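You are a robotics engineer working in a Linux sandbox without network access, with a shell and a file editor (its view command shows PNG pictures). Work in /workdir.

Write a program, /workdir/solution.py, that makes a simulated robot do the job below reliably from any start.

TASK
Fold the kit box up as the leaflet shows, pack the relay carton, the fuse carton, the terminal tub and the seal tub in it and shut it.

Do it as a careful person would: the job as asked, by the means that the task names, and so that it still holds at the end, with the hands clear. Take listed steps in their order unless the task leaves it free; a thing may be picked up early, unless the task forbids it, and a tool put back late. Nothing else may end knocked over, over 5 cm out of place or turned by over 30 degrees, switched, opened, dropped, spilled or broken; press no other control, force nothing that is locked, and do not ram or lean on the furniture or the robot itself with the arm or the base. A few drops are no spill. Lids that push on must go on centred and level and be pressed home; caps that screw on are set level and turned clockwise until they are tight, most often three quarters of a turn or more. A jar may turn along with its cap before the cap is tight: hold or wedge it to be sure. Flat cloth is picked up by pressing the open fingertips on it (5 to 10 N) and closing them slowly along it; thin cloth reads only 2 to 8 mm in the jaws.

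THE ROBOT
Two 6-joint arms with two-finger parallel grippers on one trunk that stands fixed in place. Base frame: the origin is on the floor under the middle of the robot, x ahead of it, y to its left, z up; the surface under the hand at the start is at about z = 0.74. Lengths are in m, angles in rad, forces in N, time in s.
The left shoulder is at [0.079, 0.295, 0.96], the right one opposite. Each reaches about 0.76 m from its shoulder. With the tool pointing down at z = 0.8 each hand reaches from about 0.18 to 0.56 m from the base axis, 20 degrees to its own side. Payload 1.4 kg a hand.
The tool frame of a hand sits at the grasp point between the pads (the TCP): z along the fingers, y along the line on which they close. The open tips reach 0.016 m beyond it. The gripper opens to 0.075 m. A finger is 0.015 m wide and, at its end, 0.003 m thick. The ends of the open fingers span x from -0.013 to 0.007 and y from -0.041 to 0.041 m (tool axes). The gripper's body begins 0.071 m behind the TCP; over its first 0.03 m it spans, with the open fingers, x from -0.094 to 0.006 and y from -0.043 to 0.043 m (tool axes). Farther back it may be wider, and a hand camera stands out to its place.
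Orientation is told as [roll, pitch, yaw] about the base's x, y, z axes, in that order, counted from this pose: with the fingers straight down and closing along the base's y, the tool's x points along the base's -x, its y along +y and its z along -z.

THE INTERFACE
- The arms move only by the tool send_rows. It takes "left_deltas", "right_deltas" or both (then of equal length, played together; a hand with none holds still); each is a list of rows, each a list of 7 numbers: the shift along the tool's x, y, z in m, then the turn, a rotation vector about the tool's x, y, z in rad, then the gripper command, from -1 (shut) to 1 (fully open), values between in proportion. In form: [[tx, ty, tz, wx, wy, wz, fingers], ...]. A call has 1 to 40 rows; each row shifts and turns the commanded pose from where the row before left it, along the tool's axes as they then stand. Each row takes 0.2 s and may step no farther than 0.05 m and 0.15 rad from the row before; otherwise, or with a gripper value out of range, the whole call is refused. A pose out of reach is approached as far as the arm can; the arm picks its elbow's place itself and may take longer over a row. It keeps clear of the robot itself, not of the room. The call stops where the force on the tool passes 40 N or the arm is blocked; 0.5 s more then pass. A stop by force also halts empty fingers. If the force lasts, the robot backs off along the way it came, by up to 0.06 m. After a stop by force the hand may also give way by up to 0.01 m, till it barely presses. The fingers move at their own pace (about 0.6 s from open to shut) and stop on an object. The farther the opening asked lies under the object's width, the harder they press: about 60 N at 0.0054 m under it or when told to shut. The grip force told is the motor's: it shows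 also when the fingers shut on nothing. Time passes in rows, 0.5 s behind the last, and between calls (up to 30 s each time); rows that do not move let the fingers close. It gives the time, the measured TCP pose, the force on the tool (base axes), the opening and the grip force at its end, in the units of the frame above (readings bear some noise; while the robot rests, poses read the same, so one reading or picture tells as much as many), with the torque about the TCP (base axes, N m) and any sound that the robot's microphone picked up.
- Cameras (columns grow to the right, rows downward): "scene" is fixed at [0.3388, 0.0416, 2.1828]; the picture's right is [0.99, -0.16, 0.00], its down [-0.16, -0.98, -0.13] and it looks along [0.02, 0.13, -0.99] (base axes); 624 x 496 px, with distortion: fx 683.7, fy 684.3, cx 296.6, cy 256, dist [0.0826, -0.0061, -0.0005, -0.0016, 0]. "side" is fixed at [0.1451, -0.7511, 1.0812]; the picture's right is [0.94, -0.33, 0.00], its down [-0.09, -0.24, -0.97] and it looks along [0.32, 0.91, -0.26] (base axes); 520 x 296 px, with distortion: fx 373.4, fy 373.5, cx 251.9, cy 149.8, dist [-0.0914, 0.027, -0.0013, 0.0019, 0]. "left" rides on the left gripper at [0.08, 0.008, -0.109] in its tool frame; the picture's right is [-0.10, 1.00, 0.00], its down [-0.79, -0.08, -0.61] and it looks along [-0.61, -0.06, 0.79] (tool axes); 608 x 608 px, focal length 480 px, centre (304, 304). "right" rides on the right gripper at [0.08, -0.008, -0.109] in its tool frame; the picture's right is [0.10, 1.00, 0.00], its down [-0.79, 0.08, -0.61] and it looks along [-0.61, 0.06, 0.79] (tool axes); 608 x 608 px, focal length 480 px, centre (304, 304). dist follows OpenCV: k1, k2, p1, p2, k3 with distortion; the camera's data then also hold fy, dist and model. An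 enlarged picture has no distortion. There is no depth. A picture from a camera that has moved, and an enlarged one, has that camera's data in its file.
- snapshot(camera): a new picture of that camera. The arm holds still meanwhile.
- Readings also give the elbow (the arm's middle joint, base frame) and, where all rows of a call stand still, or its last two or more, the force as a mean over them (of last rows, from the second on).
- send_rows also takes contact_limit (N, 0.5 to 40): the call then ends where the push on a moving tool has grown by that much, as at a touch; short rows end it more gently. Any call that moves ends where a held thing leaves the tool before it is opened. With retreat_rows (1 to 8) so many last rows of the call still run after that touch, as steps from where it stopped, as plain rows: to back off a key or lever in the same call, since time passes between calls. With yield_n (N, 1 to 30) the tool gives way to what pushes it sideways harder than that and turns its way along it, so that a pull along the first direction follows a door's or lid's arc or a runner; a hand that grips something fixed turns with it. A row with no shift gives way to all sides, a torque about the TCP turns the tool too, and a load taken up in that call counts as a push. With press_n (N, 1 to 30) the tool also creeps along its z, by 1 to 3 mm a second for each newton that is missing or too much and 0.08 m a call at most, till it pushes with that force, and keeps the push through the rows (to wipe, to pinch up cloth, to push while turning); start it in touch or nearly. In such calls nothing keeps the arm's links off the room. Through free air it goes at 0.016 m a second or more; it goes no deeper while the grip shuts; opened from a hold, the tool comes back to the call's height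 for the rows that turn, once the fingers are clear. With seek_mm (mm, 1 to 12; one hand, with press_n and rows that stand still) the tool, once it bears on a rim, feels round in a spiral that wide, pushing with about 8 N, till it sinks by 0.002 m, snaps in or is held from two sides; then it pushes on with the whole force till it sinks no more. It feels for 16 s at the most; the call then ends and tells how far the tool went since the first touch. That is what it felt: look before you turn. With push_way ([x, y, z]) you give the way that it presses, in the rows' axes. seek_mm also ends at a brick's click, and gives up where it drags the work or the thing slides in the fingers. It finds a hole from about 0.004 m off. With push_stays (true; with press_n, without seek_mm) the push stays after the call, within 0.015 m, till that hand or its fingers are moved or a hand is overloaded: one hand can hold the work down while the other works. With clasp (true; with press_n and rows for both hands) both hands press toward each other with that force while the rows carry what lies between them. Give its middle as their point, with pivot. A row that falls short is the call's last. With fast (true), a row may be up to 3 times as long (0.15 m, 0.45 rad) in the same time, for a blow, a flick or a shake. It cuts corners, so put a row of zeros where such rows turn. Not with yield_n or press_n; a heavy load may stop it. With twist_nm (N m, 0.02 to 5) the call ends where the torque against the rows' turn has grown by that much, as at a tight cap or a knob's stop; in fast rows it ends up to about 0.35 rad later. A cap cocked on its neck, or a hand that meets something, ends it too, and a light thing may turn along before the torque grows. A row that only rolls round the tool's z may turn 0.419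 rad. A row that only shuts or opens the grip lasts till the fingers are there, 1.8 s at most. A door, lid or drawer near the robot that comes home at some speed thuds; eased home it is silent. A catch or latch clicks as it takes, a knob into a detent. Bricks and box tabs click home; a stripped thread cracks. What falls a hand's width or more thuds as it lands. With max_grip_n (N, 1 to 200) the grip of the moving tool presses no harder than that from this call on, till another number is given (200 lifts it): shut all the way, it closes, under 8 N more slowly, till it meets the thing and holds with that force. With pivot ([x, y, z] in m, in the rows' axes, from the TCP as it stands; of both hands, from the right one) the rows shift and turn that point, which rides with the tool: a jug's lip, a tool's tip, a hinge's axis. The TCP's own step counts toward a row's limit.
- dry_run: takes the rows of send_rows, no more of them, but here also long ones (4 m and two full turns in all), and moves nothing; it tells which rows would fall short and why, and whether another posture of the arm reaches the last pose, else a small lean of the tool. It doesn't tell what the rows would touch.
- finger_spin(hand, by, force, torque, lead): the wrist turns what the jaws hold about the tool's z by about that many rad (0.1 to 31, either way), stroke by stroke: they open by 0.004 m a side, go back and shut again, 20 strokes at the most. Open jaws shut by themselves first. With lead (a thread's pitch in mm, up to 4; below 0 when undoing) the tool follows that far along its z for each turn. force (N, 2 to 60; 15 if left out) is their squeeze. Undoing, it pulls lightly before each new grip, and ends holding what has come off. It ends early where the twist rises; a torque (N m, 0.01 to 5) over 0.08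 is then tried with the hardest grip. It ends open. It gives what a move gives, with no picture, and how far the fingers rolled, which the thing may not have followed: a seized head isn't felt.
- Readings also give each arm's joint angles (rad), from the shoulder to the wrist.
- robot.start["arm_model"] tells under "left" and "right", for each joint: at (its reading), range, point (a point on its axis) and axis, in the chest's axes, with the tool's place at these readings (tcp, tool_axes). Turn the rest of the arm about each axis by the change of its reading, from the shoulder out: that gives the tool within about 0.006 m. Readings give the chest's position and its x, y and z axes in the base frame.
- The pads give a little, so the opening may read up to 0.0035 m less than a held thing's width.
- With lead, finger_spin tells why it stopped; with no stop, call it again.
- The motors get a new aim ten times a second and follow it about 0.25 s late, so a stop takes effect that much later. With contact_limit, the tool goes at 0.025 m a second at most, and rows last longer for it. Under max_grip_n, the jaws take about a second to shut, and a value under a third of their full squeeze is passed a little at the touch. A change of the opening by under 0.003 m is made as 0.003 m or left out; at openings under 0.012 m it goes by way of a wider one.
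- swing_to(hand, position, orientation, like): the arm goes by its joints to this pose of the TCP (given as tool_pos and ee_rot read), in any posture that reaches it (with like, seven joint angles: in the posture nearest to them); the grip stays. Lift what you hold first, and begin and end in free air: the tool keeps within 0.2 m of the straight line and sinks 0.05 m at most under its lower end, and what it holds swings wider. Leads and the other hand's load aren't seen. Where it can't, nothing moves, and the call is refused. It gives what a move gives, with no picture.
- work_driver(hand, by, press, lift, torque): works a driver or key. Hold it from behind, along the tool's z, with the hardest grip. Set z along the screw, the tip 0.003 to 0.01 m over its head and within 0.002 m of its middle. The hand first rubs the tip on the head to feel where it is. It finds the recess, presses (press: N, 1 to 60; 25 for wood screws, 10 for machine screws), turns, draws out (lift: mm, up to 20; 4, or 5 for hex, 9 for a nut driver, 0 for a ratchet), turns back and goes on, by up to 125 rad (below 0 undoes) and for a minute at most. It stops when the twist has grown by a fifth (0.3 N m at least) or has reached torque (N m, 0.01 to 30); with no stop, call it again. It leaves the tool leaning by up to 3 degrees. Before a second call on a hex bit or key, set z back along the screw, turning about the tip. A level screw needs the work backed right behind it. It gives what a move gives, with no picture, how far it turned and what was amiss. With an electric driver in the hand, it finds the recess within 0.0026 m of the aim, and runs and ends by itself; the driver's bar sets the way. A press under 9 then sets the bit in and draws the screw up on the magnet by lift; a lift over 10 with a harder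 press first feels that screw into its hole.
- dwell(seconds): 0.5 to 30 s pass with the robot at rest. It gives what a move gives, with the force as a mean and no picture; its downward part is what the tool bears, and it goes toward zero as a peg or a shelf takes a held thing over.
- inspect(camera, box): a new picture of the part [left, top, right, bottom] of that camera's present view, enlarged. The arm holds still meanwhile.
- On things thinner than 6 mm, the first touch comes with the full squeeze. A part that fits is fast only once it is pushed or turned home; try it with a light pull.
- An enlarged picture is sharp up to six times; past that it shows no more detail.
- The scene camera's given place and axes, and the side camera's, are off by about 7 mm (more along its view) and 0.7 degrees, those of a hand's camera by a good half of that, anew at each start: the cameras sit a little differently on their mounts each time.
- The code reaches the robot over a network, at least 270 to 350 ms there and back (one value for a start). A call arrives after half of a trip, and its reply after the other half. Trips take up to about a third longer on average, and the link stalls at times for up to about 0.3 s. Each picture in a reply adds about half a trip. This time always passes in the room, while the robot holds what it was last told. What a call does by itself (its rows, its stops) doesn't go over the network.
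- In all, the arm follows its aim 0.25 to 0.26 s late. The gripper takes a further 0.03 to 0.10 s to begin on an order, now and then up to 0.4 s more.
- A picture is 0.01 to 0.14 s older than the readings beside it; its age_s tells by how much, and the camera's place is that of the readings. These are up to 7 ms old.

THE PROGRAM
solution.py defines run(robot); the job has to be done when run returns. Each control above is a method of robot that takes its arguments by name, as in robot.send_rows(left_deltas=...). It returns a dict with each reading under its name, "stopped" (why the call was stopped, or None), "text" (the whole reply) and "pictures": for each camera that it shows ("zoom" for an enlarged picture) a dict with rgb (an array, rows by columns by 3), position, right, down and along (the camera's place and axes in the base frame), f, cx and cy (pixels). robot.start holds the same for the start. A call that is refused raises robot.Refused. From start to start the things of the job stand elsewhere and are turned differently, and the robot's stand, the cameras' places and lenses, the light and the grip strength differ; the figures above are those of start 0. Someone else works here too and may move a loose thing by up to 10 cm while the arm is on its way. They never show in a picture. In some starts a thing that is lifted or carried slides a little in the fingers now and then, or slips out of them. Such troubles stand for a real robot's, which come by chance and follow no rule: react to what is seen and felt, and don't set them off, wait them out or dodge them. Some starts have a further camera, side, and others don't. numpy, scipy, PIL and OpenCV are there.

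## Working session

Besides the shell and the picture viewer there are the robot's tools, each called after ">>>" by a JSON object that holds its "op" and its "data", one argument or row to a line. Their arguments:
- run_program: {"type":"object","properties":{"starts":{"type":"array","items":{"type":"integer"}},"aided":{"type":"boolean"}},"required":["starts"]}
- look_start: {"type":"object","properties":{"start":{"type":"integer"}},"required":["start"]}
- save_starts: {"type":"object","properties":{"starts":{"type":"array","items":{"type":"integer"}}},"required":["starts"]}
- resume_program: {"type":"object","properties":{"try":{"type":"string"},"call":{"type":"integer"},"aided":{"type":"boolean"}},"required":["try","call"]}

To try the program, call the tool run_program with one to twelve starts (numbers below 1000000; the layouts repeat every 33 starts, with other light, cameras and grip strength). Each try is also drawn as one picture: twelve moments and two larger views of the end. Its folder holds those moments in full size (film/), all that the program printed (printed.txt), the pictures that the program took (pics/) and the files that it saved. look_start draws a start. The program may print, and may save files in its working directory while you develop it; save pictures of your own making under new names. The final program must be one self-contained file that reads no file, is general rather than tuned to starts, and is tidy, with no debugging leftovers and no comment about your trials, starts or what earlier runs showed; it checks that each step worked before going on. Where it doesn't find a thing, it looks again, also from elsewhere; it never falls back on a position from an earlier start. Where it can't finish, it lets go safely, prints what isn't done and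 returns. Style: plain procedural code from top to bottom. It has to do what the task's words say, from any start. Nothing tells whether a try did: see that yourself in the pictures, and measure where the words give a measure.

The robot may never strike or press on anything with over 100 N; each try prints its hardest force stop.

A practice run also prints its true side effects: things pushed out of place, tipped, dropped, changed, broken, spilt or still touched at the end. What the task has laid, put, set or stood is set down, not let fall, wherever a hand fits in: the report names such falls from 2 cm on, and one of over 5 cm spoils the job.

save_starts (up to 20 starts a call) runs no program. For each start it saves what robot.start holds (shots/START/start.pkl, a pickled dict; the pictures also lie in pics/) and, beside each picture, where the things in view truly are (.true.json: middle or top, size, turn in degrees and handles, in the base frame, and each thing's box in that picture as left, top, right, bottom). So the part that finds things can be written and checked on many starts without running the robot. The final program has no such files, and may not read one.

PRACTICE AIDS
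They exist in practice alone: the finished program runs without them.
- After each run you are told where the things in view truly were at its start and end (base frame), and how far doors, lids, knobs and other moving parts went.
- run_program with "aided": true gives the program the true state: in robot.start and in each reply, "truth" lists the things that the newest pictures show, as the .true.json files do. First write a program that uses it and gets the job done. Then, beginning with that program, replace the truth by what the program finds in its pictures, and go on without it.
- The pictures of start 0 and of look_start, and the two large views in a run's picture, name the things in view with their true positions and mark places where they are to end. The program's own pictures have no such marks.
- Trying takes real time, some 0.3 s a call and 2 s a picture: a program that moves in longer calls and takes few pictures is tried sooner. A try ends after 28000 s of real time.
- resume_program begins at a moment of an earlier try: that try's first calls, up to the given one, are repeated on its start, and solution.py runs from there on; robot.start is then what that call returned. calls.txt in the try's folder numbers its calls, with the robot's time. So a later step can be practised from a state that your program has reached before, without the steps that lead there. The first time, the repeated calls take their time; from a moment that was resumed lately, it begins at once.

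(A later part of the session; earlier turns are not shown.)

```bash
cd /workdir && cat dev/core.py
```

```text
import types
import cv2
import numpy as np
from scipy.ndimage import map_coordinates
from scipy.spatial import cKDTree
from scipy.spatial.transform import Rotation

S = types.SimpleNamespace()
HANDS = ('left', 'right')
TABLE = 0.74
MM = 0.001
DEG = np.pi / 180


class Unfinished(Exception):
    """A step could not be done."""


# ---------------------------------------------------------------- poses

def rx(a):
    c, s = np.cos(a), np.sin(a)
    return np.array([[1, 0, 0], [0, c, -s], [0, s, c]])


def ry(a):
    c, s = np.cos(a), np.sin(a)
    return np.array([[c, 0, s], [0, 1, 0], [-s, 0, c]])


def rz(a):
    c, s = np.cos(a), np.sin(a)
    return np.array([[c, -s, 0], [s, c, 0], [0, 0, 1]])


def rotmat(v):
    return cv2.Rodrigues(np.array(v, float))[0]


def rotvec(R):
    return Rotation.from_matrix(R).as_rotvec()


def frame(R=np.eye(3), p=(0, 0, 0)):
    M = np.eye(4)
    M[:3, :3], M[:3, 3] = R, p
    return M


def inv(M):
    return frame(M[:3, :3].T, -M[:3, :3].T @ M[:3, 3])


def apply(M, p):
    return np.asarray(p, float) @ M[:3, :3].T + M[:3, 3]


def shifted(M, d):
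    return frame(M[:3, :3], M[:3, 3] + d)


def between(A, B, s):
    turn = rotvec(A[:3, :3].T @ B[:3, :3])
    return frame(A[:3, :3] @ rotmat(s * turn), A[:3, 3] + s * (B[:3, 3] - A[:3, 3]))


def apart(A, B):
    return np.linalg.norm(A[:3, 3] - B[:3, 3]), np.linalg.norm(rotvec(A[:3, :3].T @ B[:3, :3]))


def unit(v):
    return v / np.maximum(np.linalg.norm(v, axis=-1, keepdims=True), 1e-12)


def wrap(a):
    return (a + np.pi) % (2 * np.pi) - np.pi


# ---------------------------------------------------------------- the arms
# Joint angles count from "upper arm upright, forearm level, tool down", alike for both arms.

DOWN = np.diag([-1.0, 1, -1])
SHOULDER = {'left': np.array([0.06, 0.3, 0.96]), 'right': np.array([0.06, -0.3, 0.96])}
Q_LOW = np.array([-2.0, -1.535, -1.535, -3.106, -1.535, -2.059])
Q_HIGH = np.array([2.0, 2.059, 1.483, -0.035, 1.535, 2.059]) + [0, 0, 0, 0, 0, 0]
UPPER, FORE = 0.264, np.hypot(0.245, 0.06)
WRIST_TO_TCP = np.array([-0.044, 0, -0.1663])
FRICTION_LAG = np.array([0.004, 0.013, 0.008, 0.005, 0.008, 0.006])
PLAY = 0.003
TIP = frame(p=(0.001, 0, 0.016))


def links(hand, q):
    """Tool pose, and a point and the axis of each joint."""
    R1 = rz(q[0])
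    p2 = SHOULDER[hand] + R1 @ [0.02, 0, 0]
    p3 = p2 + R1 @ ry(q[1]) @ [0, 0, UPPER]
    p4 = p3 + R1 @ ry(q[1] + q[2]) @ [0.245, 0, 0.06]
    R4 = R1 @ ry(q[1] + q[2] + q[3])
    wrist = p4 + R4 @ [0, 0, -0.074]
    R6 = R4 @ rx(-q[4]) @ rz(-q[5])
    points = np.array([SHOULDER[hand], p2, p3, p4, wrist, wrist])
    axes = np.array([R1[:, 2], R1[:, 1], R1[:, 1], R1[:, 1], -R4[:, 0], -R6[:, 2]])
    return frame(R6 @ DOWN, wrist + R6 @ WRIST_TO_TCP), points, axes


def fk(hand, q):
    return links(hand, q)[0]


def ik(hand, M):
    R6 = M[:3, :3] @ DOWN
    w = M[:3, 3] - R6 @ WRIST_TO_TCP - SHOULDER[hand]
    q1 = np.arctan2(w[1], w[0])
    L = rz(-q1) @ R6
    pitch, side, roll = np.arctan2(L[0, 2], L[2, 2]), np.arcsin(np.clip(L[1, 2], -1, 1)), -np.arctan2(L[1, 0], L[1, 1])
    x, z = np.hypot(w[0], w[1]) - 0.02 + 0.074 * np.sin(pitch), w[2] + 0.074 * np.cos(pitch)
    d = np.hypot(x, z)
    q2 = np.arctan2(x, z) - np.arccos(np.clip((UPPER ** 2 + d * d - FORE ** 2) / (2 * UPPER * d), -1, 1))
    elbow = np.arccos(np.clip((UPPER ** 2 + FORE ** 2 - d * d) / (2 * UPPER * FORE), -1, 1))
    q3 = np.pi - elbow - np.arctan2(0.245, 0.06)
    return np.array([q1, q2, q3, pitch - q2 - q3, side, roll])


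def weight_torques(hand, q):
    M, points, axes = links(hand, q)
    centres = np.array([(points[1] + points[2]) / 2, (points[2] + points[3]) / 2, points[3], points[4],
                        apply(M, [-0.044, 0, -0.1])])
    loads = 9.8 * np.array([1.5, 1.0, 0.45, 0.35, 0.8])
    moments = [loads[max(j - 1, 0):] @ (centres[max(j - 1, 0):] - points[j]) for j in range(6)]
    return np.array([m[0] * a[1] - m[1] * a[0] for m, a in zip(moments, axes)])


# ---------------------------------------------------------------- the blank (mm; +y points to the lid)

def mirrored(outline):
    return [(-x, y) for x, y in outline[::-1]]


def both_halves(outline):
    return outline + mirrored(outline)


CARD = 0.003
SIDE = [(86.5, -63.2), (129.3, -63.2), (129.3, 63.2), (86.5, 63.2)]
FRONT_EAR = [(89.3, -63.2), (89.3, -118), (117.3, -118), (127.2, -98.4), (127.2, -63.2)]
BACK_EAR = [(89.3, 63.2), (127.2, 63.2), (127.2, 93.8), (117.3, 113.4), (89.3, 113.4)]
WING = [(82.2, 116), (88.5, 117.3), (95.5, 121.8), (103, 129.7), (110, 141), (116.6, 154.2), (116.6, 212.5), (82.2, 226)]
SLOT = [(29.2, -61.3), (29.2, -56.8), (65.6, -56.8), (65.6, -61.3)]
PANELS = {  # parent, a point of the crease, its axis, outline
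    'base': ('base', (0, 0), (0, 0), both_halves([(86.5, -66.5), (86.5, 66.5)])),
    'rside': ('base', (86.5, 0), (0, -1), SIDE),
    'lside': ('base', (-86.5, 0), (0, 1), mirrored(SIDE)),
    'rfe': ('rside', (0, -63.2), (-1, 0), FRONT_EAR),
    'lfe': ('lside', (0, -63.2), (-1, 0), mirrored(FRONT_EAR)),
    'rbe': ('rside', (0, 63.2), (1, 0), BACK_EAR),
    'lbe': ('lside', (0, 63.2), (1, 0), mirrored(BACK_EAR)),
    'front': ('base', (0, -66.5), (-1, 0), both_halves([(87.6, -109.5), (87.6, -71), (86.3, -66.5)])),
    'top': ('front', (0, -109.5), (-1, 0), both_halves([(83.4, -116.4), (83.4, -109.5)])),
    'inner': ('top', (0, -116.4), (-1, 0), both_halves([(29.9, -156.2), (31.8, -159.2), (62.8, -159.2),
                                                        (64.9, -156.2), (80.5, -156.2), (83.4, -116.4)])),
    'back': ('base', (0, 66.5), (1, 0), both_halves([(86.2, 66.5), (86.2, 109.8)])),
    'lid': ('back', (0, 109.8), (1, 0), both_halves([(82.2, 109.8), (82.2, 232.7)])),
    'rwing': ('lid', (82.2, 0), (0, -1), WING),
    'lwing': ('lid', (-82.2, 0), (0, 1), mirrored(WING)),
    'flap': ('lid', (0, 232.7), (1, 0), both_halves([(77, 232.7), (65.5, 267.3)])),
}
NAMES = list(PANELS)
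PARENT = [NAMES.index(p[0]) for p in PANELS.values()]
CREASE_AT = np.array([(*p[1], 0) for p in PANELS.values()]) * MM
CREASE_AXIS = np.array([(*p[2], 0) for p in PANELS.values()], float)
OUTLINES = [np.array(p[3]) * MM for p in PANELS.values()]
SLOTS = [np.array(SLOT) * MM, np.array(mirrored(SLOT)) * MM]
CARRIED_BY = np.zeros((len(NAMES), len(NAMES)))
for _i in range(1, len(NAMES)):
    CARRIED_BY[_i] = CARRIED_BY[PARENT[_i]]
    CARRIED_BY[_i, _i] = 1


def panel_frames(B, angles):
    """For each panel, the map from the flat blank to the room."""
    F = [B]
    for i in range(1, len(NAMES)):
        R = rotmat(CREASE_AXIS[i] * angles[i - 1])
        F.append(F[PARENT[i]] @ frame(R, CREASE_AT[i] - R @ CREASE_AT[i]))
    return np.array(F)


def rim_points(step):
    panel, point, normal = [], [], []
    for i, outline in list(enumerate(OUTLINES)) + [(0, slot) for slot in SLOTS]:
        for a, b in zip(outline, np.roll(outline, -1, 0)):
            n = max(1, int(np.linalg.norm(b - a) / step))
            along = unit(b - a)
            for s in (np.arange(n) + 0.5) / n:
                panel.append(i)
                point.append([*(a + s * (b - a)), 0])
                normal.append([along[1], -along[0], 0])
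    return np.array(panel), np.array(point), np.array(normal)


RIM_PANEL, RIM_POINT, RIM_NORMAL = rim_points(0.002)


def within(outline, xy):
    a, b = outline[None], np.roll(outline, -1, 0)[None]
    x, y = xy[:, :1], xy[:, 1:2]
    crossing = a[..., 0] + (b[..., 0] - a[..., 0]) * (y - a[..., 1]) / (b[..., 1] - a[..., 1] + 1e-15)
    return (((a[..., 1] > y) != (b[..., 1] > y)) & (x < crossing)).sum(1) % 2 == 1


def first_hit(F, eye, X):
    """Share of the way from the eye to each point at which card is met (inf: none)."""
    best = np.full(len(X), np.inf)
    for i, outline in enumerate(OUTLINES):
        o, d = apply(inv(F[i]), eye), (X - eye) @ F[i, :3, :3]
        low, high = outline.min(0), outline.max(0)
        for z in (-CARD / 2, 0, CARD / 2):
            s = (z - o[2]) / (d[:, 2] + 1e-12)
            xy = o[:2] + s[:, None] * d[:, :2]
            k = np.nonzero((s > 0) & (s < best) & (xy > low).all(1) & (xy < high).all(1))[0]
            k = k[within(outline, xy[k])]
            if i == 0:
                k = k[~(within(SLOTS[0], xy[k]) | within(SLOTS[1], xy[k]))]
            best[k] = s[k]
    return best


# ---------------------------------------------------------------- what is estimated
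# One Gaussian holds the box's pose, its fold angles, the scene camera's error and the arms' errors.

BOX, FOLDS, SCENE = slice(0, 6), slice(6, 20), slice(20, 26)
ARM = {'left': slice(26, 59), 'right': slice(59, 92)}
MOUNT, OFFSET, SAG, SLACK, LENS, WANDER = (slice(0, 6), slice(6, 12), slice(12, 15), slice(15, 21), slice(21, 27),
                                           slice(27, 33))
WANDER_SIGMA = 0.002


def start_estimate():
    mean, sigma = np.zeros(33), np.zeros(33)
    sigma[MOUNT] = [0.02, 0.02, 0.01, 0.01, 0.01, 0.005]
    sigma[OFFSET] = [0.02, 0.02, 0.02, 0.07, 0.04, 0.06]
    mean[SAG], sigma[SAG] = [0, 0.004, 0.008], [0.002, 0.003, 0.006]
    mean[SLACK], sigma[SLACK] = [0.003, 0.001, 0.001, 0.001, 0.002, 0.0015], 0.0012
    sigma[LENS] = [0.003] * 3 + [0.006] * 3
    sigma[WANDER] = WANDER_SIGMA
    S.x = np.r_[0.4, 0, TABLE + CARD / 2, np.zeros(23), mean, mean]
    S.P = np.diag(np.r_[1, 1, 1e-4, 1e-3, 1e-3, 1, [0.003] * 14, [0.006] * 3 + [0.01] * 3, sigma, sigma] ** 2)


def box_pose(x=None):
    x = S.x if x is None else x
    return frame(rotmat([x[3], x[4], 0]) @ rz(x[5]), x[:3])


def fold(name):
    return S.x[5 + NAMES.index(name)] / DEG


def expect(name, degrees, doubt):
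    """Forget what is known of a fold, and expect it about here."""
    i = 5 + NAMES.index(name)
    S.P[i, :] = S.P[:, i] = 0
    S.x[i], S.P[i, i] = degrees * DEG, (doubt * DEG) ** 2


def box_may_have_moved(shift, turn):
    for i, doubt in ((0, shift), (1, shift), (5, turn)):
        S.P[i, i] += doubt ** 2


def joint_errors(e, hand, q, slack):
    sag = np.r_[0, e[SAG], 0, 0] * weight_torques(hand, q)
    return e[OFFSET] + e[WANDER] + sag - e[SLACK] * slack


def mount(e):
    return frame(rotmat(e[MOUNT][3:]), e[MOUNT][:3])


def tool(hand, x=None):
    """Where the tool truly is."""
    e, q = (S.x if x is None else x)[ARM[hand]], S.q[hand]
    return mount(e) @ fk(hand, q + joint_errors(e, hand, q, S.slack[hand]))


def tip(hand):
    """The tool's frame, moved to the middle between the fingertips."""
    return tool(hand) @ TIP


def joints_for(hand, M, slack=np.zeros(6)):
    """The joint readings that truly put the fingertips at M."""
    e = S.x[ARM[hand]]
    true = ik(hand, inv(mount(e)) @ M @ inv(TIP))
    return true - joint_errors(e, hand, true - e[OFFSET], slack)


def camera_pose(camera, picture, x):
    u, _, v = np.linalg.svd(np.stack([picture['right'], picture['down'], picture['along']], 1))
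    told = frame(u @ v, picture['position'])
    if camera == 'scene':
        return told @ frame(rotmat(x[SCENE][3:]), x[SCENE][:3])
    lens = x[ARM[camera]][LENS]
    return tool(camera, x) @ CAMERA_ON_TOOL[camera] @ frame(rotmat(lens[3:]), lens[:3])


def camera_on_tool(side):
    along = unit(np.array([-0.6092, -0.0596 * side, 0.7908]))
    right = unit(np.cross([0, 0, 1], along)) * -1
    return frame(np.stack([right, np.cross(along, right), along], 1), [0.0801, 0.0078 * side, -0.1092])


CAMERA_ON_TOOL = {'left': camera_on_tool(1), 'right': camera_on_tool(-1)}


def camera_jacobian(camera, picture, x):
    C, J = camera_pose(camera, picture, x), np.zeros((6, len(x)))
    block = SCENE if camera == 'scene' else ARM[camera]
    for i in range(block.start, block.stop):
        moved = x.copy()
        moved[i] += 1e-5
        D = camera_pose(camera, picture, moved)
        W = D[:3, :3] @ C[:3, :3].T
        J[:, i] = np.r_[D[:3, 3] - C[:3, 3], W[2, 1], W[0, 2], W[1, 0]] / 1e-5
    return J


def project(picture, C, X):
    c = (X - C[:3, 3]) @ C[:3, :3]
    z = np.maximum(c[..., 2], 1e-3)
    x, y = c[..., 0] / z, c[..., 1] / z
    if 'dist' in picture:
        k1, k2, p1, p2, k3 = picture['dist']
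        r = np.minimum(x * x + y * y, 1.5)
        g = 1 + r * (k1 + r * (k2 + r * k3))
        x, y = x * g + 2 * p1 * x * y + p2 * (r + 2 * x * x), y * g + p1 * (r + 2 * y * y) + 2 * p2 * x * y
    return np.stack([picture['cx'] + picture['f'] * x, picture['cy'] + picture.get('fy', picture['f']) * y], -1) - 0.5


def fuse(H, residual):
    """Kalman update with residuals that are scaled to unit noise."""
    gain = S.P @ H.T @ np.linalg.inv(H @ S.P @ H.T + np.eye(len(H)))
    S.x = S.x + gain @ residual
    S.P = S.P - gain @ H @ S.P
    S.P = (S.P + S.P.T) / 2


# ---------------------------------------------------------------- pictures

def hues(camera, picture):
    """Smoothed picture, its log red/green and blue/green with the colour cast taken out, and its brightness."""
    image = cv2.GaussianBlur(picture['rgb'].astype(np.float32), (0, 0), 0.8)
    red, blue = (np.log((image[..., k] + 4) / (image[..., 1] + 4)) for k in (0, 2))
    bench = (red < -0.13) & (red > -0.42) & (abs(blue + 0.17) < 0.2) & (image[..., 1] > 55)
    if bench.mean() > 0.08:
        S.cast[camera] = np.median(red[bench]) + 0.25, np.median(blue[bench]) + 0.18, np.median(image[..., 1][bench])
    cast = S.cast.get(camera, (0, 0, 100))
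    return image, red - cast[0], blue - cast[1], image[..., 1] / cast[2]


def gripper_parts(width):
    """The gripper as convex lumps of points in the tool's frame."""
    def lump(xs, ys, zs):
        return np.array([(x, y, z) for x in xs for y in ys for z in zs], float)
    parts = [lump((-101, 7), (-44, 44), (-66, -92)), lump((-76, -12), (-32, 32), (-92, -200)),
             lump((-15, 100), (-22, 22), (-112, -140))]
    cuts = [(16, -5, 2.2), (-12, -30, 7), (-30, -46, 13), (-44, -62, 19), (-57, -96, 27), (-68, -98, 33)]
    for side in (-1, 1):
        inner = side * width / MM / 2
        for pair in zip(cuts, cuts[1:]):
            parts.append(np.vstack([lump((x, 7), (inner, inner + side * thick), (z,)) for z, x, thick in pair]))
    return [part * MM for part in parts]


def hands_mask(camera, picture, C):
    mask = np.zeros(picture['rgb'].shape[:2], np.uint8)
    for hand in HANDS:
        parts = gripper_parts(S.now[hand + '_gripper_width'])
        for part in parts[:1] + parts[3:] if hand == camera else parts:
            X = apply(tool(hand), part)
            depth = (X - C[:3, 3]) @ C[:3, 2]
            if depth.min() > 0.01:
                hull = cv2.convexHull(project(picture, C, X).round().astype(np.int32))
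                cv2.fillConvexPoly(mask, hull, 1)
                cv2.polylines(mask, [hull], True, 1, int(2 + 0.004 * picture['f'] / depth.mean()))
    return mask > 0


def sample(image, points):
    return map_coordinates(image, [points[..., 1], points[..., 0]], order=1, mode='nearest')


def card_mask(red, blue, light):
    return (red > 0.06) & (red < 0.5) & (blue < -0.15) & (blue > -0.75) & (light > 0.25)


def card_edges(camera, picture, C):
    """Points, to a fraction of a pixel, where card meets bench, and the normals that point off the card."""
    image, red, blue, light = hues(camera, picture)
    card = card_mask(red, blue, light)
    warm = (cv2.GaussianBlur(red, (0, 0), 0.7) > 0).astype(np.uint8)
    ys, xs = np.nonzero(warm - cv2.erode(warm, np.array([[0, 1, 0], [1, 1, 1], [0, 1, 0]], np.uint8)))
    smooth = cv2.GaussianBlur(np.clip(red, -0.25, 0.25), (0, 0), 1.3)
    n = -unit(np.stack([cv2.Sobel(smooth, -1, 1, 0)[ys, xs], cv2.Sobel(smooth, -1, 0, 1)[ys, xs]], 1))
    u = np.stack([xs, ys], 1) + 0.5 * n
    keep = ((sample(card.astype(np.float32), u - 3 * n) > 0.5) & (sample(red, u + 3 * n) < -0.08)
            & ~hands_mask(camera, picture, C)[ys, xs] & (u > 4).all(1) & (u < np.array(red.shape[::-1]) - 5).all(1))
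    u, n = u[keep][::2], n[keep][::2]
    steps = np.arange(-3, 3.1, 0.5)
    profile = sample(image[..., 0] - image[..., 1] * np.exp(S.cast.get(camera, (0,))[0] - 0.25),
                     u[:, None] + steps[None, :, None] * n[:, None])
    share = ((profile - profile[:, -1:]) / np.maximum(profile[:, :1] - profile[:, -1:], 1)).clip(0, 1)
    return u + (0.5 * share.sum(1) - 3.25)[:, None] * n, n


def outline_in_view(picture, C, F):
    """The box's silhouette: points in the room, their panels, their pixels and their normals in the picture."""
    eye, R = C[:3, 3], F[RIM_PANEL, :3, :3]
    X = np.einsum('nij,nj->ni', R, RIM_POINT) + F[RIM_PANEL, :3, 3]
    N, Z = np.einsum('nij,nj->ni', R, RIM_NORMAL), R[:, :, 2]
    view = eye - X
    X = X - Z * (CARD / 2 * np.sign((view * Z).sum(1) * (view * N).sum(1)))[:, None]
    along = np.cross(Z, N)
    out = unit(np.cross(along, view))
    out *= np.sign((out * N).sum(1))[:, None]
    u = project(picture, C, X)
    size = np.array(picture['rgb'].shape[1::-1])
    k = np.nonzero((u > -80).all(1) & (u < size + 80).all(1) & (-view @ C[:3, 2] > 0.03))[0]
    k = k[np.isinf(first_hit(F, eye, X[k] + 0.0005 * out[k]))]
    n = unit(project(picture, C, X[k] + MM * along[k]) - u[k])[:, ::-1] * [1, -1]
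    n *= np.sign(((project(picture, C, X[k] + MM * out[k]) - u[k]) * n).sum(1))[:, None]
    return X[k], RIM_PANEL[k], u[k], n


def edge_rows(picture, C, F, X, panel, n, J_camera):
    """How far each edge point moves along its normal with each estimated figure."""
    g = np.stack([((project(picture, C, X + 1e-5 * e) - project(picture, C, X)) * n).sum(1) / 1e-5 for e in np.eye(3)], 1)
    H = -np.c_[g, np.cross(X - C[:3, 3], g)] @ J_camera
    H[:, BOX] = np.c_[g, np.cross(X - F[0, :3, 3], g)]
    for i in range(1, len(NAMES)):
        arm = X - apply(F[i], CREASE_AT[i])
        H[:, 5 + i] = CARRIED_BY[panel, i] * (np.cross(arm, g) @ (F[i, :3, :3] @ CREASE_AXIS[i]))
    return H


def match_view(camera, picture, edges, x, reaches):
    """Pull the estimate onto the edges of one picture. Gives it, its covariance and the share of edges explained."""
    points, normals = edges
    prior = np.linalg.inv(S.P + 1e-14 * np.eye(len(x)))
    J_camera = camera_jacobian(camera, picture, x)
    info, good = prior, np.zeros(len(points))
    for reach in reaches:
        C, F = camera_pose(camera, picture, x), panel_frames(box_pose(x), x[FOLDS])
        X, panel, u, n = outline_in_view(picture, C, F)
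        if len(X) < 5 or len(points) < 5:
            return x, S.P, 0.0
        pixel = picture['f'] * MM / ((X - C[:3, 3]) @ C[:3, 2])
        bend = 2 * max(reach, 3) * np.median(pixel)
        far, k = cKDTree(np.c_[u, bend * n]).query(np.c_[points, bend * normals])
        miss = ((points - u[k]) * n[k]).sum(1)
        scale = np.maximum(reach * pixel[k], 1.0)
        near = far < 2.5 * scale + 1.5 * pixel[k] + 0.2 * bend
        H = edge_rows(picture, C, F, X, panel, n, J_camera)[k]
        noise = (0.4 ** 2 + (0.25 * pixel[k]) ** 2 + (0.15 * scale) ** 2) * (4 + 4 * pixel[k])
        step = np.zeros(len(x))
        for _ in range(3):
            good = near / (1 + ((miss - H @ step) / scale) ** 2) ** 2
            info = prior + (H.T * (good / noise)) @ H
            step = np.linalg.solve(info, (H.T * (good / noise)) @ miss + prior @ (S.x - x))
        x = x + step
    P = np.linalg.inv(info)
    return x, (P + P.T) / 2, good.mean()


def absorb(camera, picture, reach=6.0, tries=1, least=0.45):
    """Update the estimate from a picture; reach is how far (mm) its edges may lie from where they are expected."""
    edges = card_edges(camera, picture, camera_pose(camera, picture, S.x))
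    reaches = list(np.geomspace(reach, 1.0, max(3, int(3.5 * np.log(reach))))) + [0.8, 0.8]
    best = None
    for k in range(tries):
        guess = S.x if k == 0 else S.rng.multivariate_normal(S.x, S.P, check_valid='ignore')
        result = match_view(camera, picture, edges, guess, reaches)
        best = result if best is None or result[2] > best[2] else best
        if best[2] > 0.75:
            break
    S.last_fit = best[2], len(edges[0])
    if best[2] < least:
        return False
    S.x, S.P = best[:2]
    return True


def take(camera):
    reply = S.robot.snapshot(camera=camera)
    note(reply)
    return reply['pictures'][camera]


def take_close(centre, radius):
    """An enlarged picture from the scene camera of the place about a point."""
    whole = S.scene
    C = camera_pose('scene', whole, S.x)
    u = project(whole, C, np.asarray(centre, float))
    half = radius * whole['f'] / np.linalg.norm(centre - C[:3, 3])
    size = np.array(whole['rgb'].shape[1::-1])
    half = np.minimum(half * size / size.min(), size / 2)
    u = np.clip(u, half, size - half)
    reply = S.robot.inspect(camera='scene', box=[int(v) for v in np.r_[u - half, u + half]])
    note(reply)
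    return reply['pictures']['zoom']


def look(camera, reach=6.0, tries=1):
    picture = take_close(apply(box_pose(), [0, 0.05, 0]), 0.23) if camera == 'scene' else take(camera)
    return absorb(camera, picture, reach, tries)


def plan_view(camera, picture, z, centre, radius, step):
    """Pixels of a level square at height z; rows run along y and columns along x."""
    ticks = np.arange(-radius, radius, step)
    X = np.stack([*np.meshgrid(centre[0] + ticks, centre[1] + ticks), np.full((len(ticks),) * 2, z)], -1)
    return project(picture, camera_pose(camera, picture, S.x), X).astype(np.float32), X


def search_blank(picture):
    """Find the flat blank anywhere on the bench. Gives how well it fits, from 0 to 1."""
    step, half = 0.003, 95
    _, red, blue, light = hues('scene', picture)
    vote = card_mask(red, blue, light) * 1.0 - ((red < -0.12) & (light > 0.4))
    u, X = plan_view('scene', picture, TABLE, (0.42, 0), 0.66, step)
    votes = cv2.remap(vote.astype(np.float32), u, None, cv2.INTER_LINEAR)
    best = (-np.inf,)
    for yaw in np.arange(-180, 180, 3) * DEG:
        shape = np.zeros((2 * half + 1,) * 2, np.float32)
        for outline in OUTLINES:
            cv2.fillPoly(shape, [(outline @ rz(yaw)[:2, :2].T / step + half).round().astype(np.int32)], 1)
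        shape = 2 * shape - cv2.dilate(shape, np.ones((11, 11)))
        _, score, _, at = cv2.minMaxLoc(cv2.matchTemplate(votes, shape / abs(shape).sum(), cv2.TM_CCORR))
        best = max(best, (score, yaw, *X[at[1] + half, at[0] + half, :2]))
    for i, value, doubt in ((0, best[2], 0.02), (1, best[3], 0.02), (5, best[1], 0.1)):
        S.P[i, :] = S.P[:, i] = 0
        S.x[i], S.P[i, i] = value, doubt ** 2
    return best[0]


def absorb_fingertips(hand, picture):
    """Tie the hand camera to the open fingertips that it sees."""
    image = cv2.GaussianBlur(picture['rgb'].astype(np.float32).max(2), (0, 0), 0.8)
    rows, residual = [], []
    for side in (-1, 1):
        corner = np.array([0.0063, side * (S.now[hand + '_gripper_width'] / 2 + 0.0011), 0.0154])

        def pixel(lens):
            return project(picture, CAMERA_ON_TOOL[hand] @ frame(rotmat(lens[3:]), lens[:3]), corner)
        lens = S.x[ARM[hand]][LENS]
        left, top = (pixel(np.zeros(6)) - [60, 55]).astype(int)
        window = image[top:top + 130, left:left + 120]
        level = (np.percentile(window, 8) + np.percentile(window, 70)) / 2
        dark = cv2.morphologyEx((window < level).astype(np.uint8), cv2.MORPH_OPEN, np.ones((3, 3)))
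        _, labels, stats, _ = cv2.connectedComponentsWithStats(dark)
        ys, xs = np.nonzero(labels == 1 + stats[1:, cv2.CC_STAT_AREA].argmax())
        if not 5 < ys.min() < 110 or not 15 < (ys == ys.min() + 20).sum() < 40:
            return False
        seen = np.array([left + xs[ys < ys.min() + 4].mean(), top + ys.min()])
        H = np.zeros((2, len(S.x)))
        H[:, ARM[hand]][:, LENS] = np.stack([(pixel(lens + 1e-5 * e) - pixel(lens)) / 1e-5 for e in np.eye(6)], 1)
        rows.append(H / 0.6)
        residual.append((seen - pixel(lens)) / 0.6)
    H, residual = np.vstack(rows), np.concatenate(residual)
    if residual @ np.linalg.solve(H @ S.P @ H.T + np.eye(4), residual) > 25:
        return False
    fuse(H, residual)
    return True


# ---------------------------------------------------------------- moving

def told_pose(reply, hand):
    return frame(Rotation.from_euler('xyz', reply[hand + '_ee_rot']).as_matrix() @ DOWN, reply[hand + '_tool_pos'])


def note(reply):
    """Take over the readings of a reply."""
    if 'left_tool_pos' not in reply:
        return
    S.now = reply
    for hand in HANDS:
        q = ik(hand, told_pose(reply, hand))
        moved = q - S.q[hand]
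        S.q[hand] = q
        S.slack[hand] = np.clip(S.slack[hand] + moved / PLAY, -1, 1)
        keep = np.exp(-abs(moved).sum() / 0.5)
        i = np.arange(len(S.x))[ARM[hand]][WANDER]
        S.x[i] *= keep
        S.P[i, :] *= keep
        S.P[:, i] *= keep
        S.P[i, i] += (1 - keep ** 2) * WANDER_SIGMA ** 2


def begin(robot):
    S.robot, S.now, S.scene = robot, robot.start, robot.start['pictures']['scene']
    S.rng, S.cast = np.random.default_rng(0), {}
    S.aim = {hand: told_pose(robot.start, hand) for hand in HANDS}
    S.q = {hand: ik(hand, S.aim[hand]) for hand in HANDS}
    S.slack = {hand: np.zeros(6) for hand in HANDS}
    S.grip = {hand: 1.0 for hand in HANDS}
    S.goal = {}
    start_estimate()


def play(aims, rest=0, **options):
    """Send each hand through its list of commanded tool poses. Gives why it was stopped, if it was."""
    tracks = {}
    count = max(len(poses) for poses in aims.values())
    poses = {hand: [S.aim[hand]] + aims[hand] + aims[hand][-1:] * (count - len(aims[hand])) for hand in aims}
    for k in range(count):
        gaps = [apart(poses[hand][k], poses[hand][k + 1]) for hand in aims]
        n = int(max(max(d / 0.048, a / 0.14) for d, a in gaps)) + 1
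        for hand in aims:
            tracks.setdefault(hand, []).extend(between(poses[hand][k], poses[hand][k + 1], (i + 1) / n) for i in range(n))
    tracks = {hand: track + track[-1:] * rest for hand, track in tracks.items()}
    for first in range(0, len(next(iter(tracks.values()))), 40):
        rows = {}
        for hand, track in tracks.items():
            rows[hand + '_deltas'] = []
            for M in track[first:first + 40]:
                D = inv(S.aim[hand]) @ M
                rows[hand + '_deltas'].append([float(v) for v in (*D[:3, 3], *rotvec(D[:3, :3]), S.grip[hand])])
                S.aim[hand] = M
        reply = S.robot.send_rows(**rows, **options)
        note(reply)
        for hand, track in tracks.items():
            lag = ik(hand, S.aim[hand]) - S.q[hand]
            way = np.array([ik(hand, M) for M in track[first:first + 40]])
            S.slack[hand] = np.where(np.ptp(way, axis=0) > 0.03, np.clip(lag / FRICTION_LAG * 2, -1, 1), S.slack[hand])
            if reply['stopped'] or hand + ' hand out of reach' in reply['text']:
                S.aim[hand] = told_pose(reply, hand)
        if reply['stopped'] or 'out of reach' in reply['text']:
            return reply['stopped'] or 'out of reach'
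    return None


def follow(paths, speed=0.15, turn=0.6, rest=1, **options):
    """Lead the fingertips along straight lines through the given poses, making up for the joints' friction."""
    count = max(len(path) for path in paths.values())
    corners = {hand: [S.goal.get(hand, tip(hand))] + path + path[-1:] * (count - len(path)) for hand, path in paths.items()}
    dense = {hand: [] for hand in paths}
    for k in range(count):
        gaps = [apart(c[k], c[k + 1]) for c in corners.values()]
        n = int(max(max(d / speed, a / turn) for d, a in gaps) / 0.2) + 1
        for hand, c in corners.items():
            dense[hand] += [between(c[k], c[k + 1], (i + 1) / n) for i in range(n)]
    aims = {}
    for hand, path in dense.items():
        before, lead, aims[hand] = joints_for(hand, corners[hand][0]), S.slack[hand].copy(), []
        for M in path:
            q = joints_for(hand, M)
            lead = np.clip(lead + (q - before) / 0.002, -1, 1)
            aims[hand].append(fk(hand, q + lead * (FRICTION_LAG + S.x[ARM[hand]][SLACK])))
            before = q
        S.goal[hand] = path[-1]
    stopped = play(aims, rest, **options)
    if stopped:
        for hand in paths:
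            del S.goal[hand]
    return stopped


def settle(goals, tolerance=0.0008, rounds=5):
    """Nudge the joints until the fingertips rest at their goals. Gives the largest distance left."""
    for k in range(rounds + 1):
        misses = {hand: apart(tip(hand), M)[0] for hand, M in goals.items()}
        aims = {}
        for hand, M in goals.items():
            S.goal[hand] = M
            if misses[hand] > tolerance:
                need = joints_for(hand, M, S.slack[hand]) - S.q[hand]
                lag = ik(hand, S.aim[hand]) - S.q[hand]
                way = np.sign(need)
                unstick = np.clip(0.8 * FRICTION_LAG - way * lag, 0, 1.6 * FRICTION_LAG) + (1 - way * S.slack[hand]) * S.x[ARM[hand]][SLACK]
                aims[hand] = [fk(hand, S.q[hand] + lag + need + way * unstick * (abs(need) > 0.0015))]
        if not aims or k == rounds:
            return max(misses.values())
        play(aims, 1)


def set_grip(hand, opening, **options):
    S.grip[hand] = float(np.clip(opening / 0.0375 - 1, -1, 1))
    return play({hand: [S.aim[hand]]}, **options)


def attitude(camera, lean_to=0.0, lean=0.0):
    """Fingers down with the hand camera towards one bearing, then the hand leant towards another (degrees)."""
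    axis = np.array([-np.sin(lean_to * DEG), np.cos(lean_to * DEG), 0])
    return rotmat(axis * lean * DEG) @ rz((camera - 180) * DEG) @ DOWN


def at(x, y, z, R):
    """A fingertip pose over the box: mm in the box's axes, z above the bench."""
    return frame(rz(S.x[5]), [S.x[0], S.x[1], TABLE]) @ frame(R, np.array([x, y, z]) * MM)
```

```bash
cd /workdir && cat dev/dbg.py dev/exp.py; ls tools runs
```

```text
"""development wrapper: logging, overlays, checkpoints"""
import pickle,os,time,json
import core
from core import *
np.set_printoptions(precision=1,suppress=True,linewidth=190)
TRUE={'rside':'right side','lside':'left side','rfe':'right front ear','lfe':'left front ear','rbe':'right back ear','lbe':'left back ear','front':'front wall','top':'wall top','inner':'inner wall','back':'back wall','lid':'lid','rwing':'right lid wing','lwing':'left lid wing','flap':'lid flap'}
D=types.SimpleNamespace(strict=True,n=0,truth={},seen={},f=None,t0=time.time())
def log(*a):
    if D.f is None: D.f=open('log.txt','a')
    print('[%d]'%D.n,*a,file=D.f); D.f.flush()
class Wrap:
    def __init__(s,r): s.r=r; s.start=r.start; s.Refused=r.Refused; s.see(r.start)
    def see(s,r):
        D.seen={t['name']:t for t in r.get('truth',[])} or D.seen; D.truth.update(D.seen)
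    def __getattr__(s,k):
        def f(**kw):
            D.n+=1
            r=getattr(s.r,k)(**kw); s.see(r)
            if r.get('stopped'): log('STOPPED',r['stopped'])
            ex=[l for l in r['text'].split('\n') if not l.startswith(('clock','left_','right_','chest','left joints','right joints'))]
            if ex and k not in('inspect','snapshot','dry_run'): log('TEXT',str(ex)[:220])
            if k=='send_rows' and 'out of reach' in r['text'] and D.strict: raise SystemExit('short')
            return r
        return f
def tang(): return {n:D.seen['kit box '+m]['now'] for n,m in TRUE.items() if 'kit box '+m in D.seen}
def tbox():
    b=D.truth.get('kit box'); return (b['centre'],b['yaw'],b['tilt']) if b else None
def inbox(h): return inv(at(0,0,0,np.eye(3)))@tip(h)
def show(tag='',hands=HANDS):
    log(tag,*['%s %s F%s'%(h[0],inbox(h)[:3,3]*1000,np.array(S.now[h+'_wrist_force'])) for h in hands],' '.join('%s=%.0f'%kv for kv in tang().items() if abs(kv[1])>=1),tbox())
def overlay(camera,p,x=None,k=1,edges=True):
    x=S.x if x is None else x
    im=p['rgb'][:,:,::-1].copy(); C=camera_pose(camera,p,x); F=panel_frames(box_pose(x),x[FOLDS])
    if k!=1: im=cv2.resize(im,None,fx=k,fy=k,interpolation=cv2.INTER_CUBIC)
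    for i,o in enumerate(OUTLINES):
        P=apply(F[i],np.c_[o,np.zeros(len(o))])
        if ((P-C[:3,3])@C[:3,2]).min()>0.01: cv2.polylines(im,[np.round(((project(p,C,P)+0.5)*k-0.5)*16).astype(np.int32)],True,(0,255,255),1,cv2.LINE_AA,4)
    if edges:
        for u in card_edges(camera,p,C)[0]: im[int((u[1]+.5)*k),int((u[0]+.5)*k)]=(255,0,255)
    for h in HANDS:
        for s in(-1,1):
            u=project(p,C,apply(tip(h),[0.0055,s*(S.now[h+'_gripper_width']/2+.001),0])); cv2.circle(im,tuple(int(v) for v in np.clip((u+.5)*k,-999,9999)),2,(0,0,255),-1)
    return im
def state(): return {k:v for k,v in vars(S).items() if k!='robot'}
_absorb=core.absorb
def absorb_(camera,p,*a,**kw):
    os.makedirs('ov',exist_ok=True)
    st=state(); st['now']={k:v for k,v in S.now.items() if k!='pictures'}; st.pop('scene')
    pickle.dump((camera,p,a,kw,st,dict(D.seen)),open('ov/%03d.pkl'%D.n,'wb'))
    t0={h:inbox(h)[:3,3] for h in HANDS}; t=time.process_time()
    ok=_absorb(camera,p,*a,**kw); ta=tang()
    log('look',camera,ok,'fit %.2f n %d'%S.last_fit,'%.1fs'%(time.process_time()-t),'jump',*[(inbox(h)[:3,3]-t0[h])*1000 for h in HANDS if h==camera],'box',S.x[:2]*1000,'%.1f'%(S.x[5]/DEG),tbox(),' '.join('%s=%.0f~%.0f/%s'%(n,fold(n),S.P[5+NAMES.index(n),5+NAMES.index(n)]**.5/DEG,'%.0f'%ta[n] if n in ta else '?') for n in NAMES[1:] if abs(fold(n))>1.5 or abs(ta.get(n,0))>1.5))
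    cv2.imwrite('ov/%03d.jpg'%D.n,overlay(camera,p)); return ok
core.absorb=absorb=absorb_
def save(name):
    pickle.dump((D.n,state(),D.truth),open('ck_%s.pkl'%name,'wb')); log('CHECKPOINT',name,'call',D.n,'clock',S.now['clock'],'real %.0f'%(time.time()-D.t0))
def load(robot,path):
    D.n,st,D.truth=pickle.load(open(path,'rb')); vars(S).update(st); S.robot=Wrap(robot)
def use_truth(doubt=1.0):
    for n,a in tang().items(): expect(n,a,doubt)
from dbg import *
SG={'left':-1,'right':1}
def park(h): return frame(DOWN,[0.30,-SG[h]*0.40,0.93])
def calibrate(robot):
    begin(Wrap(robot))
    follow({h:[park(h)] for h in HANDS},0.22)
    p=take('scene'); log('search',search_blank(p)); absorb('scene',p,8); look('scene',3)
    for h in HANDS:
        s=SG[h]
        for k,(x,y,z,cam,to,lean) in enumerate([(30,30,170,-60,0,0),(60,10,110,-10,-90,10),(60,40,90,-100,0,25),(100,20,50,-80,0,35),(40,60,60,-50,-90,10)]):
            if s<0: x,cam,to=-x,-180-cam,180-to
            M=at(x,y,z,attitude(cam,to,lean))
            follow({h:[M]},0.2); e0=(tip(h)[:3,3]-M[:3,3])*1000
            es=[]
            for i in range(0):
                settle({h:M},0.0005,1); es.append((tip(h)[:3,3]-M[:3,3])*1000)
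            p=take(h)
            if k<2: log('tips',absorb_fingertips(h,p),S.x[ARM[h]][LENS]*1000)
            absorb(h,p,30 if k==0 else 12,6)
        follow({h:[shifted(M,[0,0,0.08]),park(h)]},0.22)
    save('cal')
runs:
003_start1
004_start1
005_start1
006_start1
007_start1
008_start1
009_start24
010_start24

tools:
col.py
fric.py
fric2.py
geo.py
hid.py
kinfit.py
mont.py
pnp.py
prof.py
rect.py
sheet.py
tips.py
```

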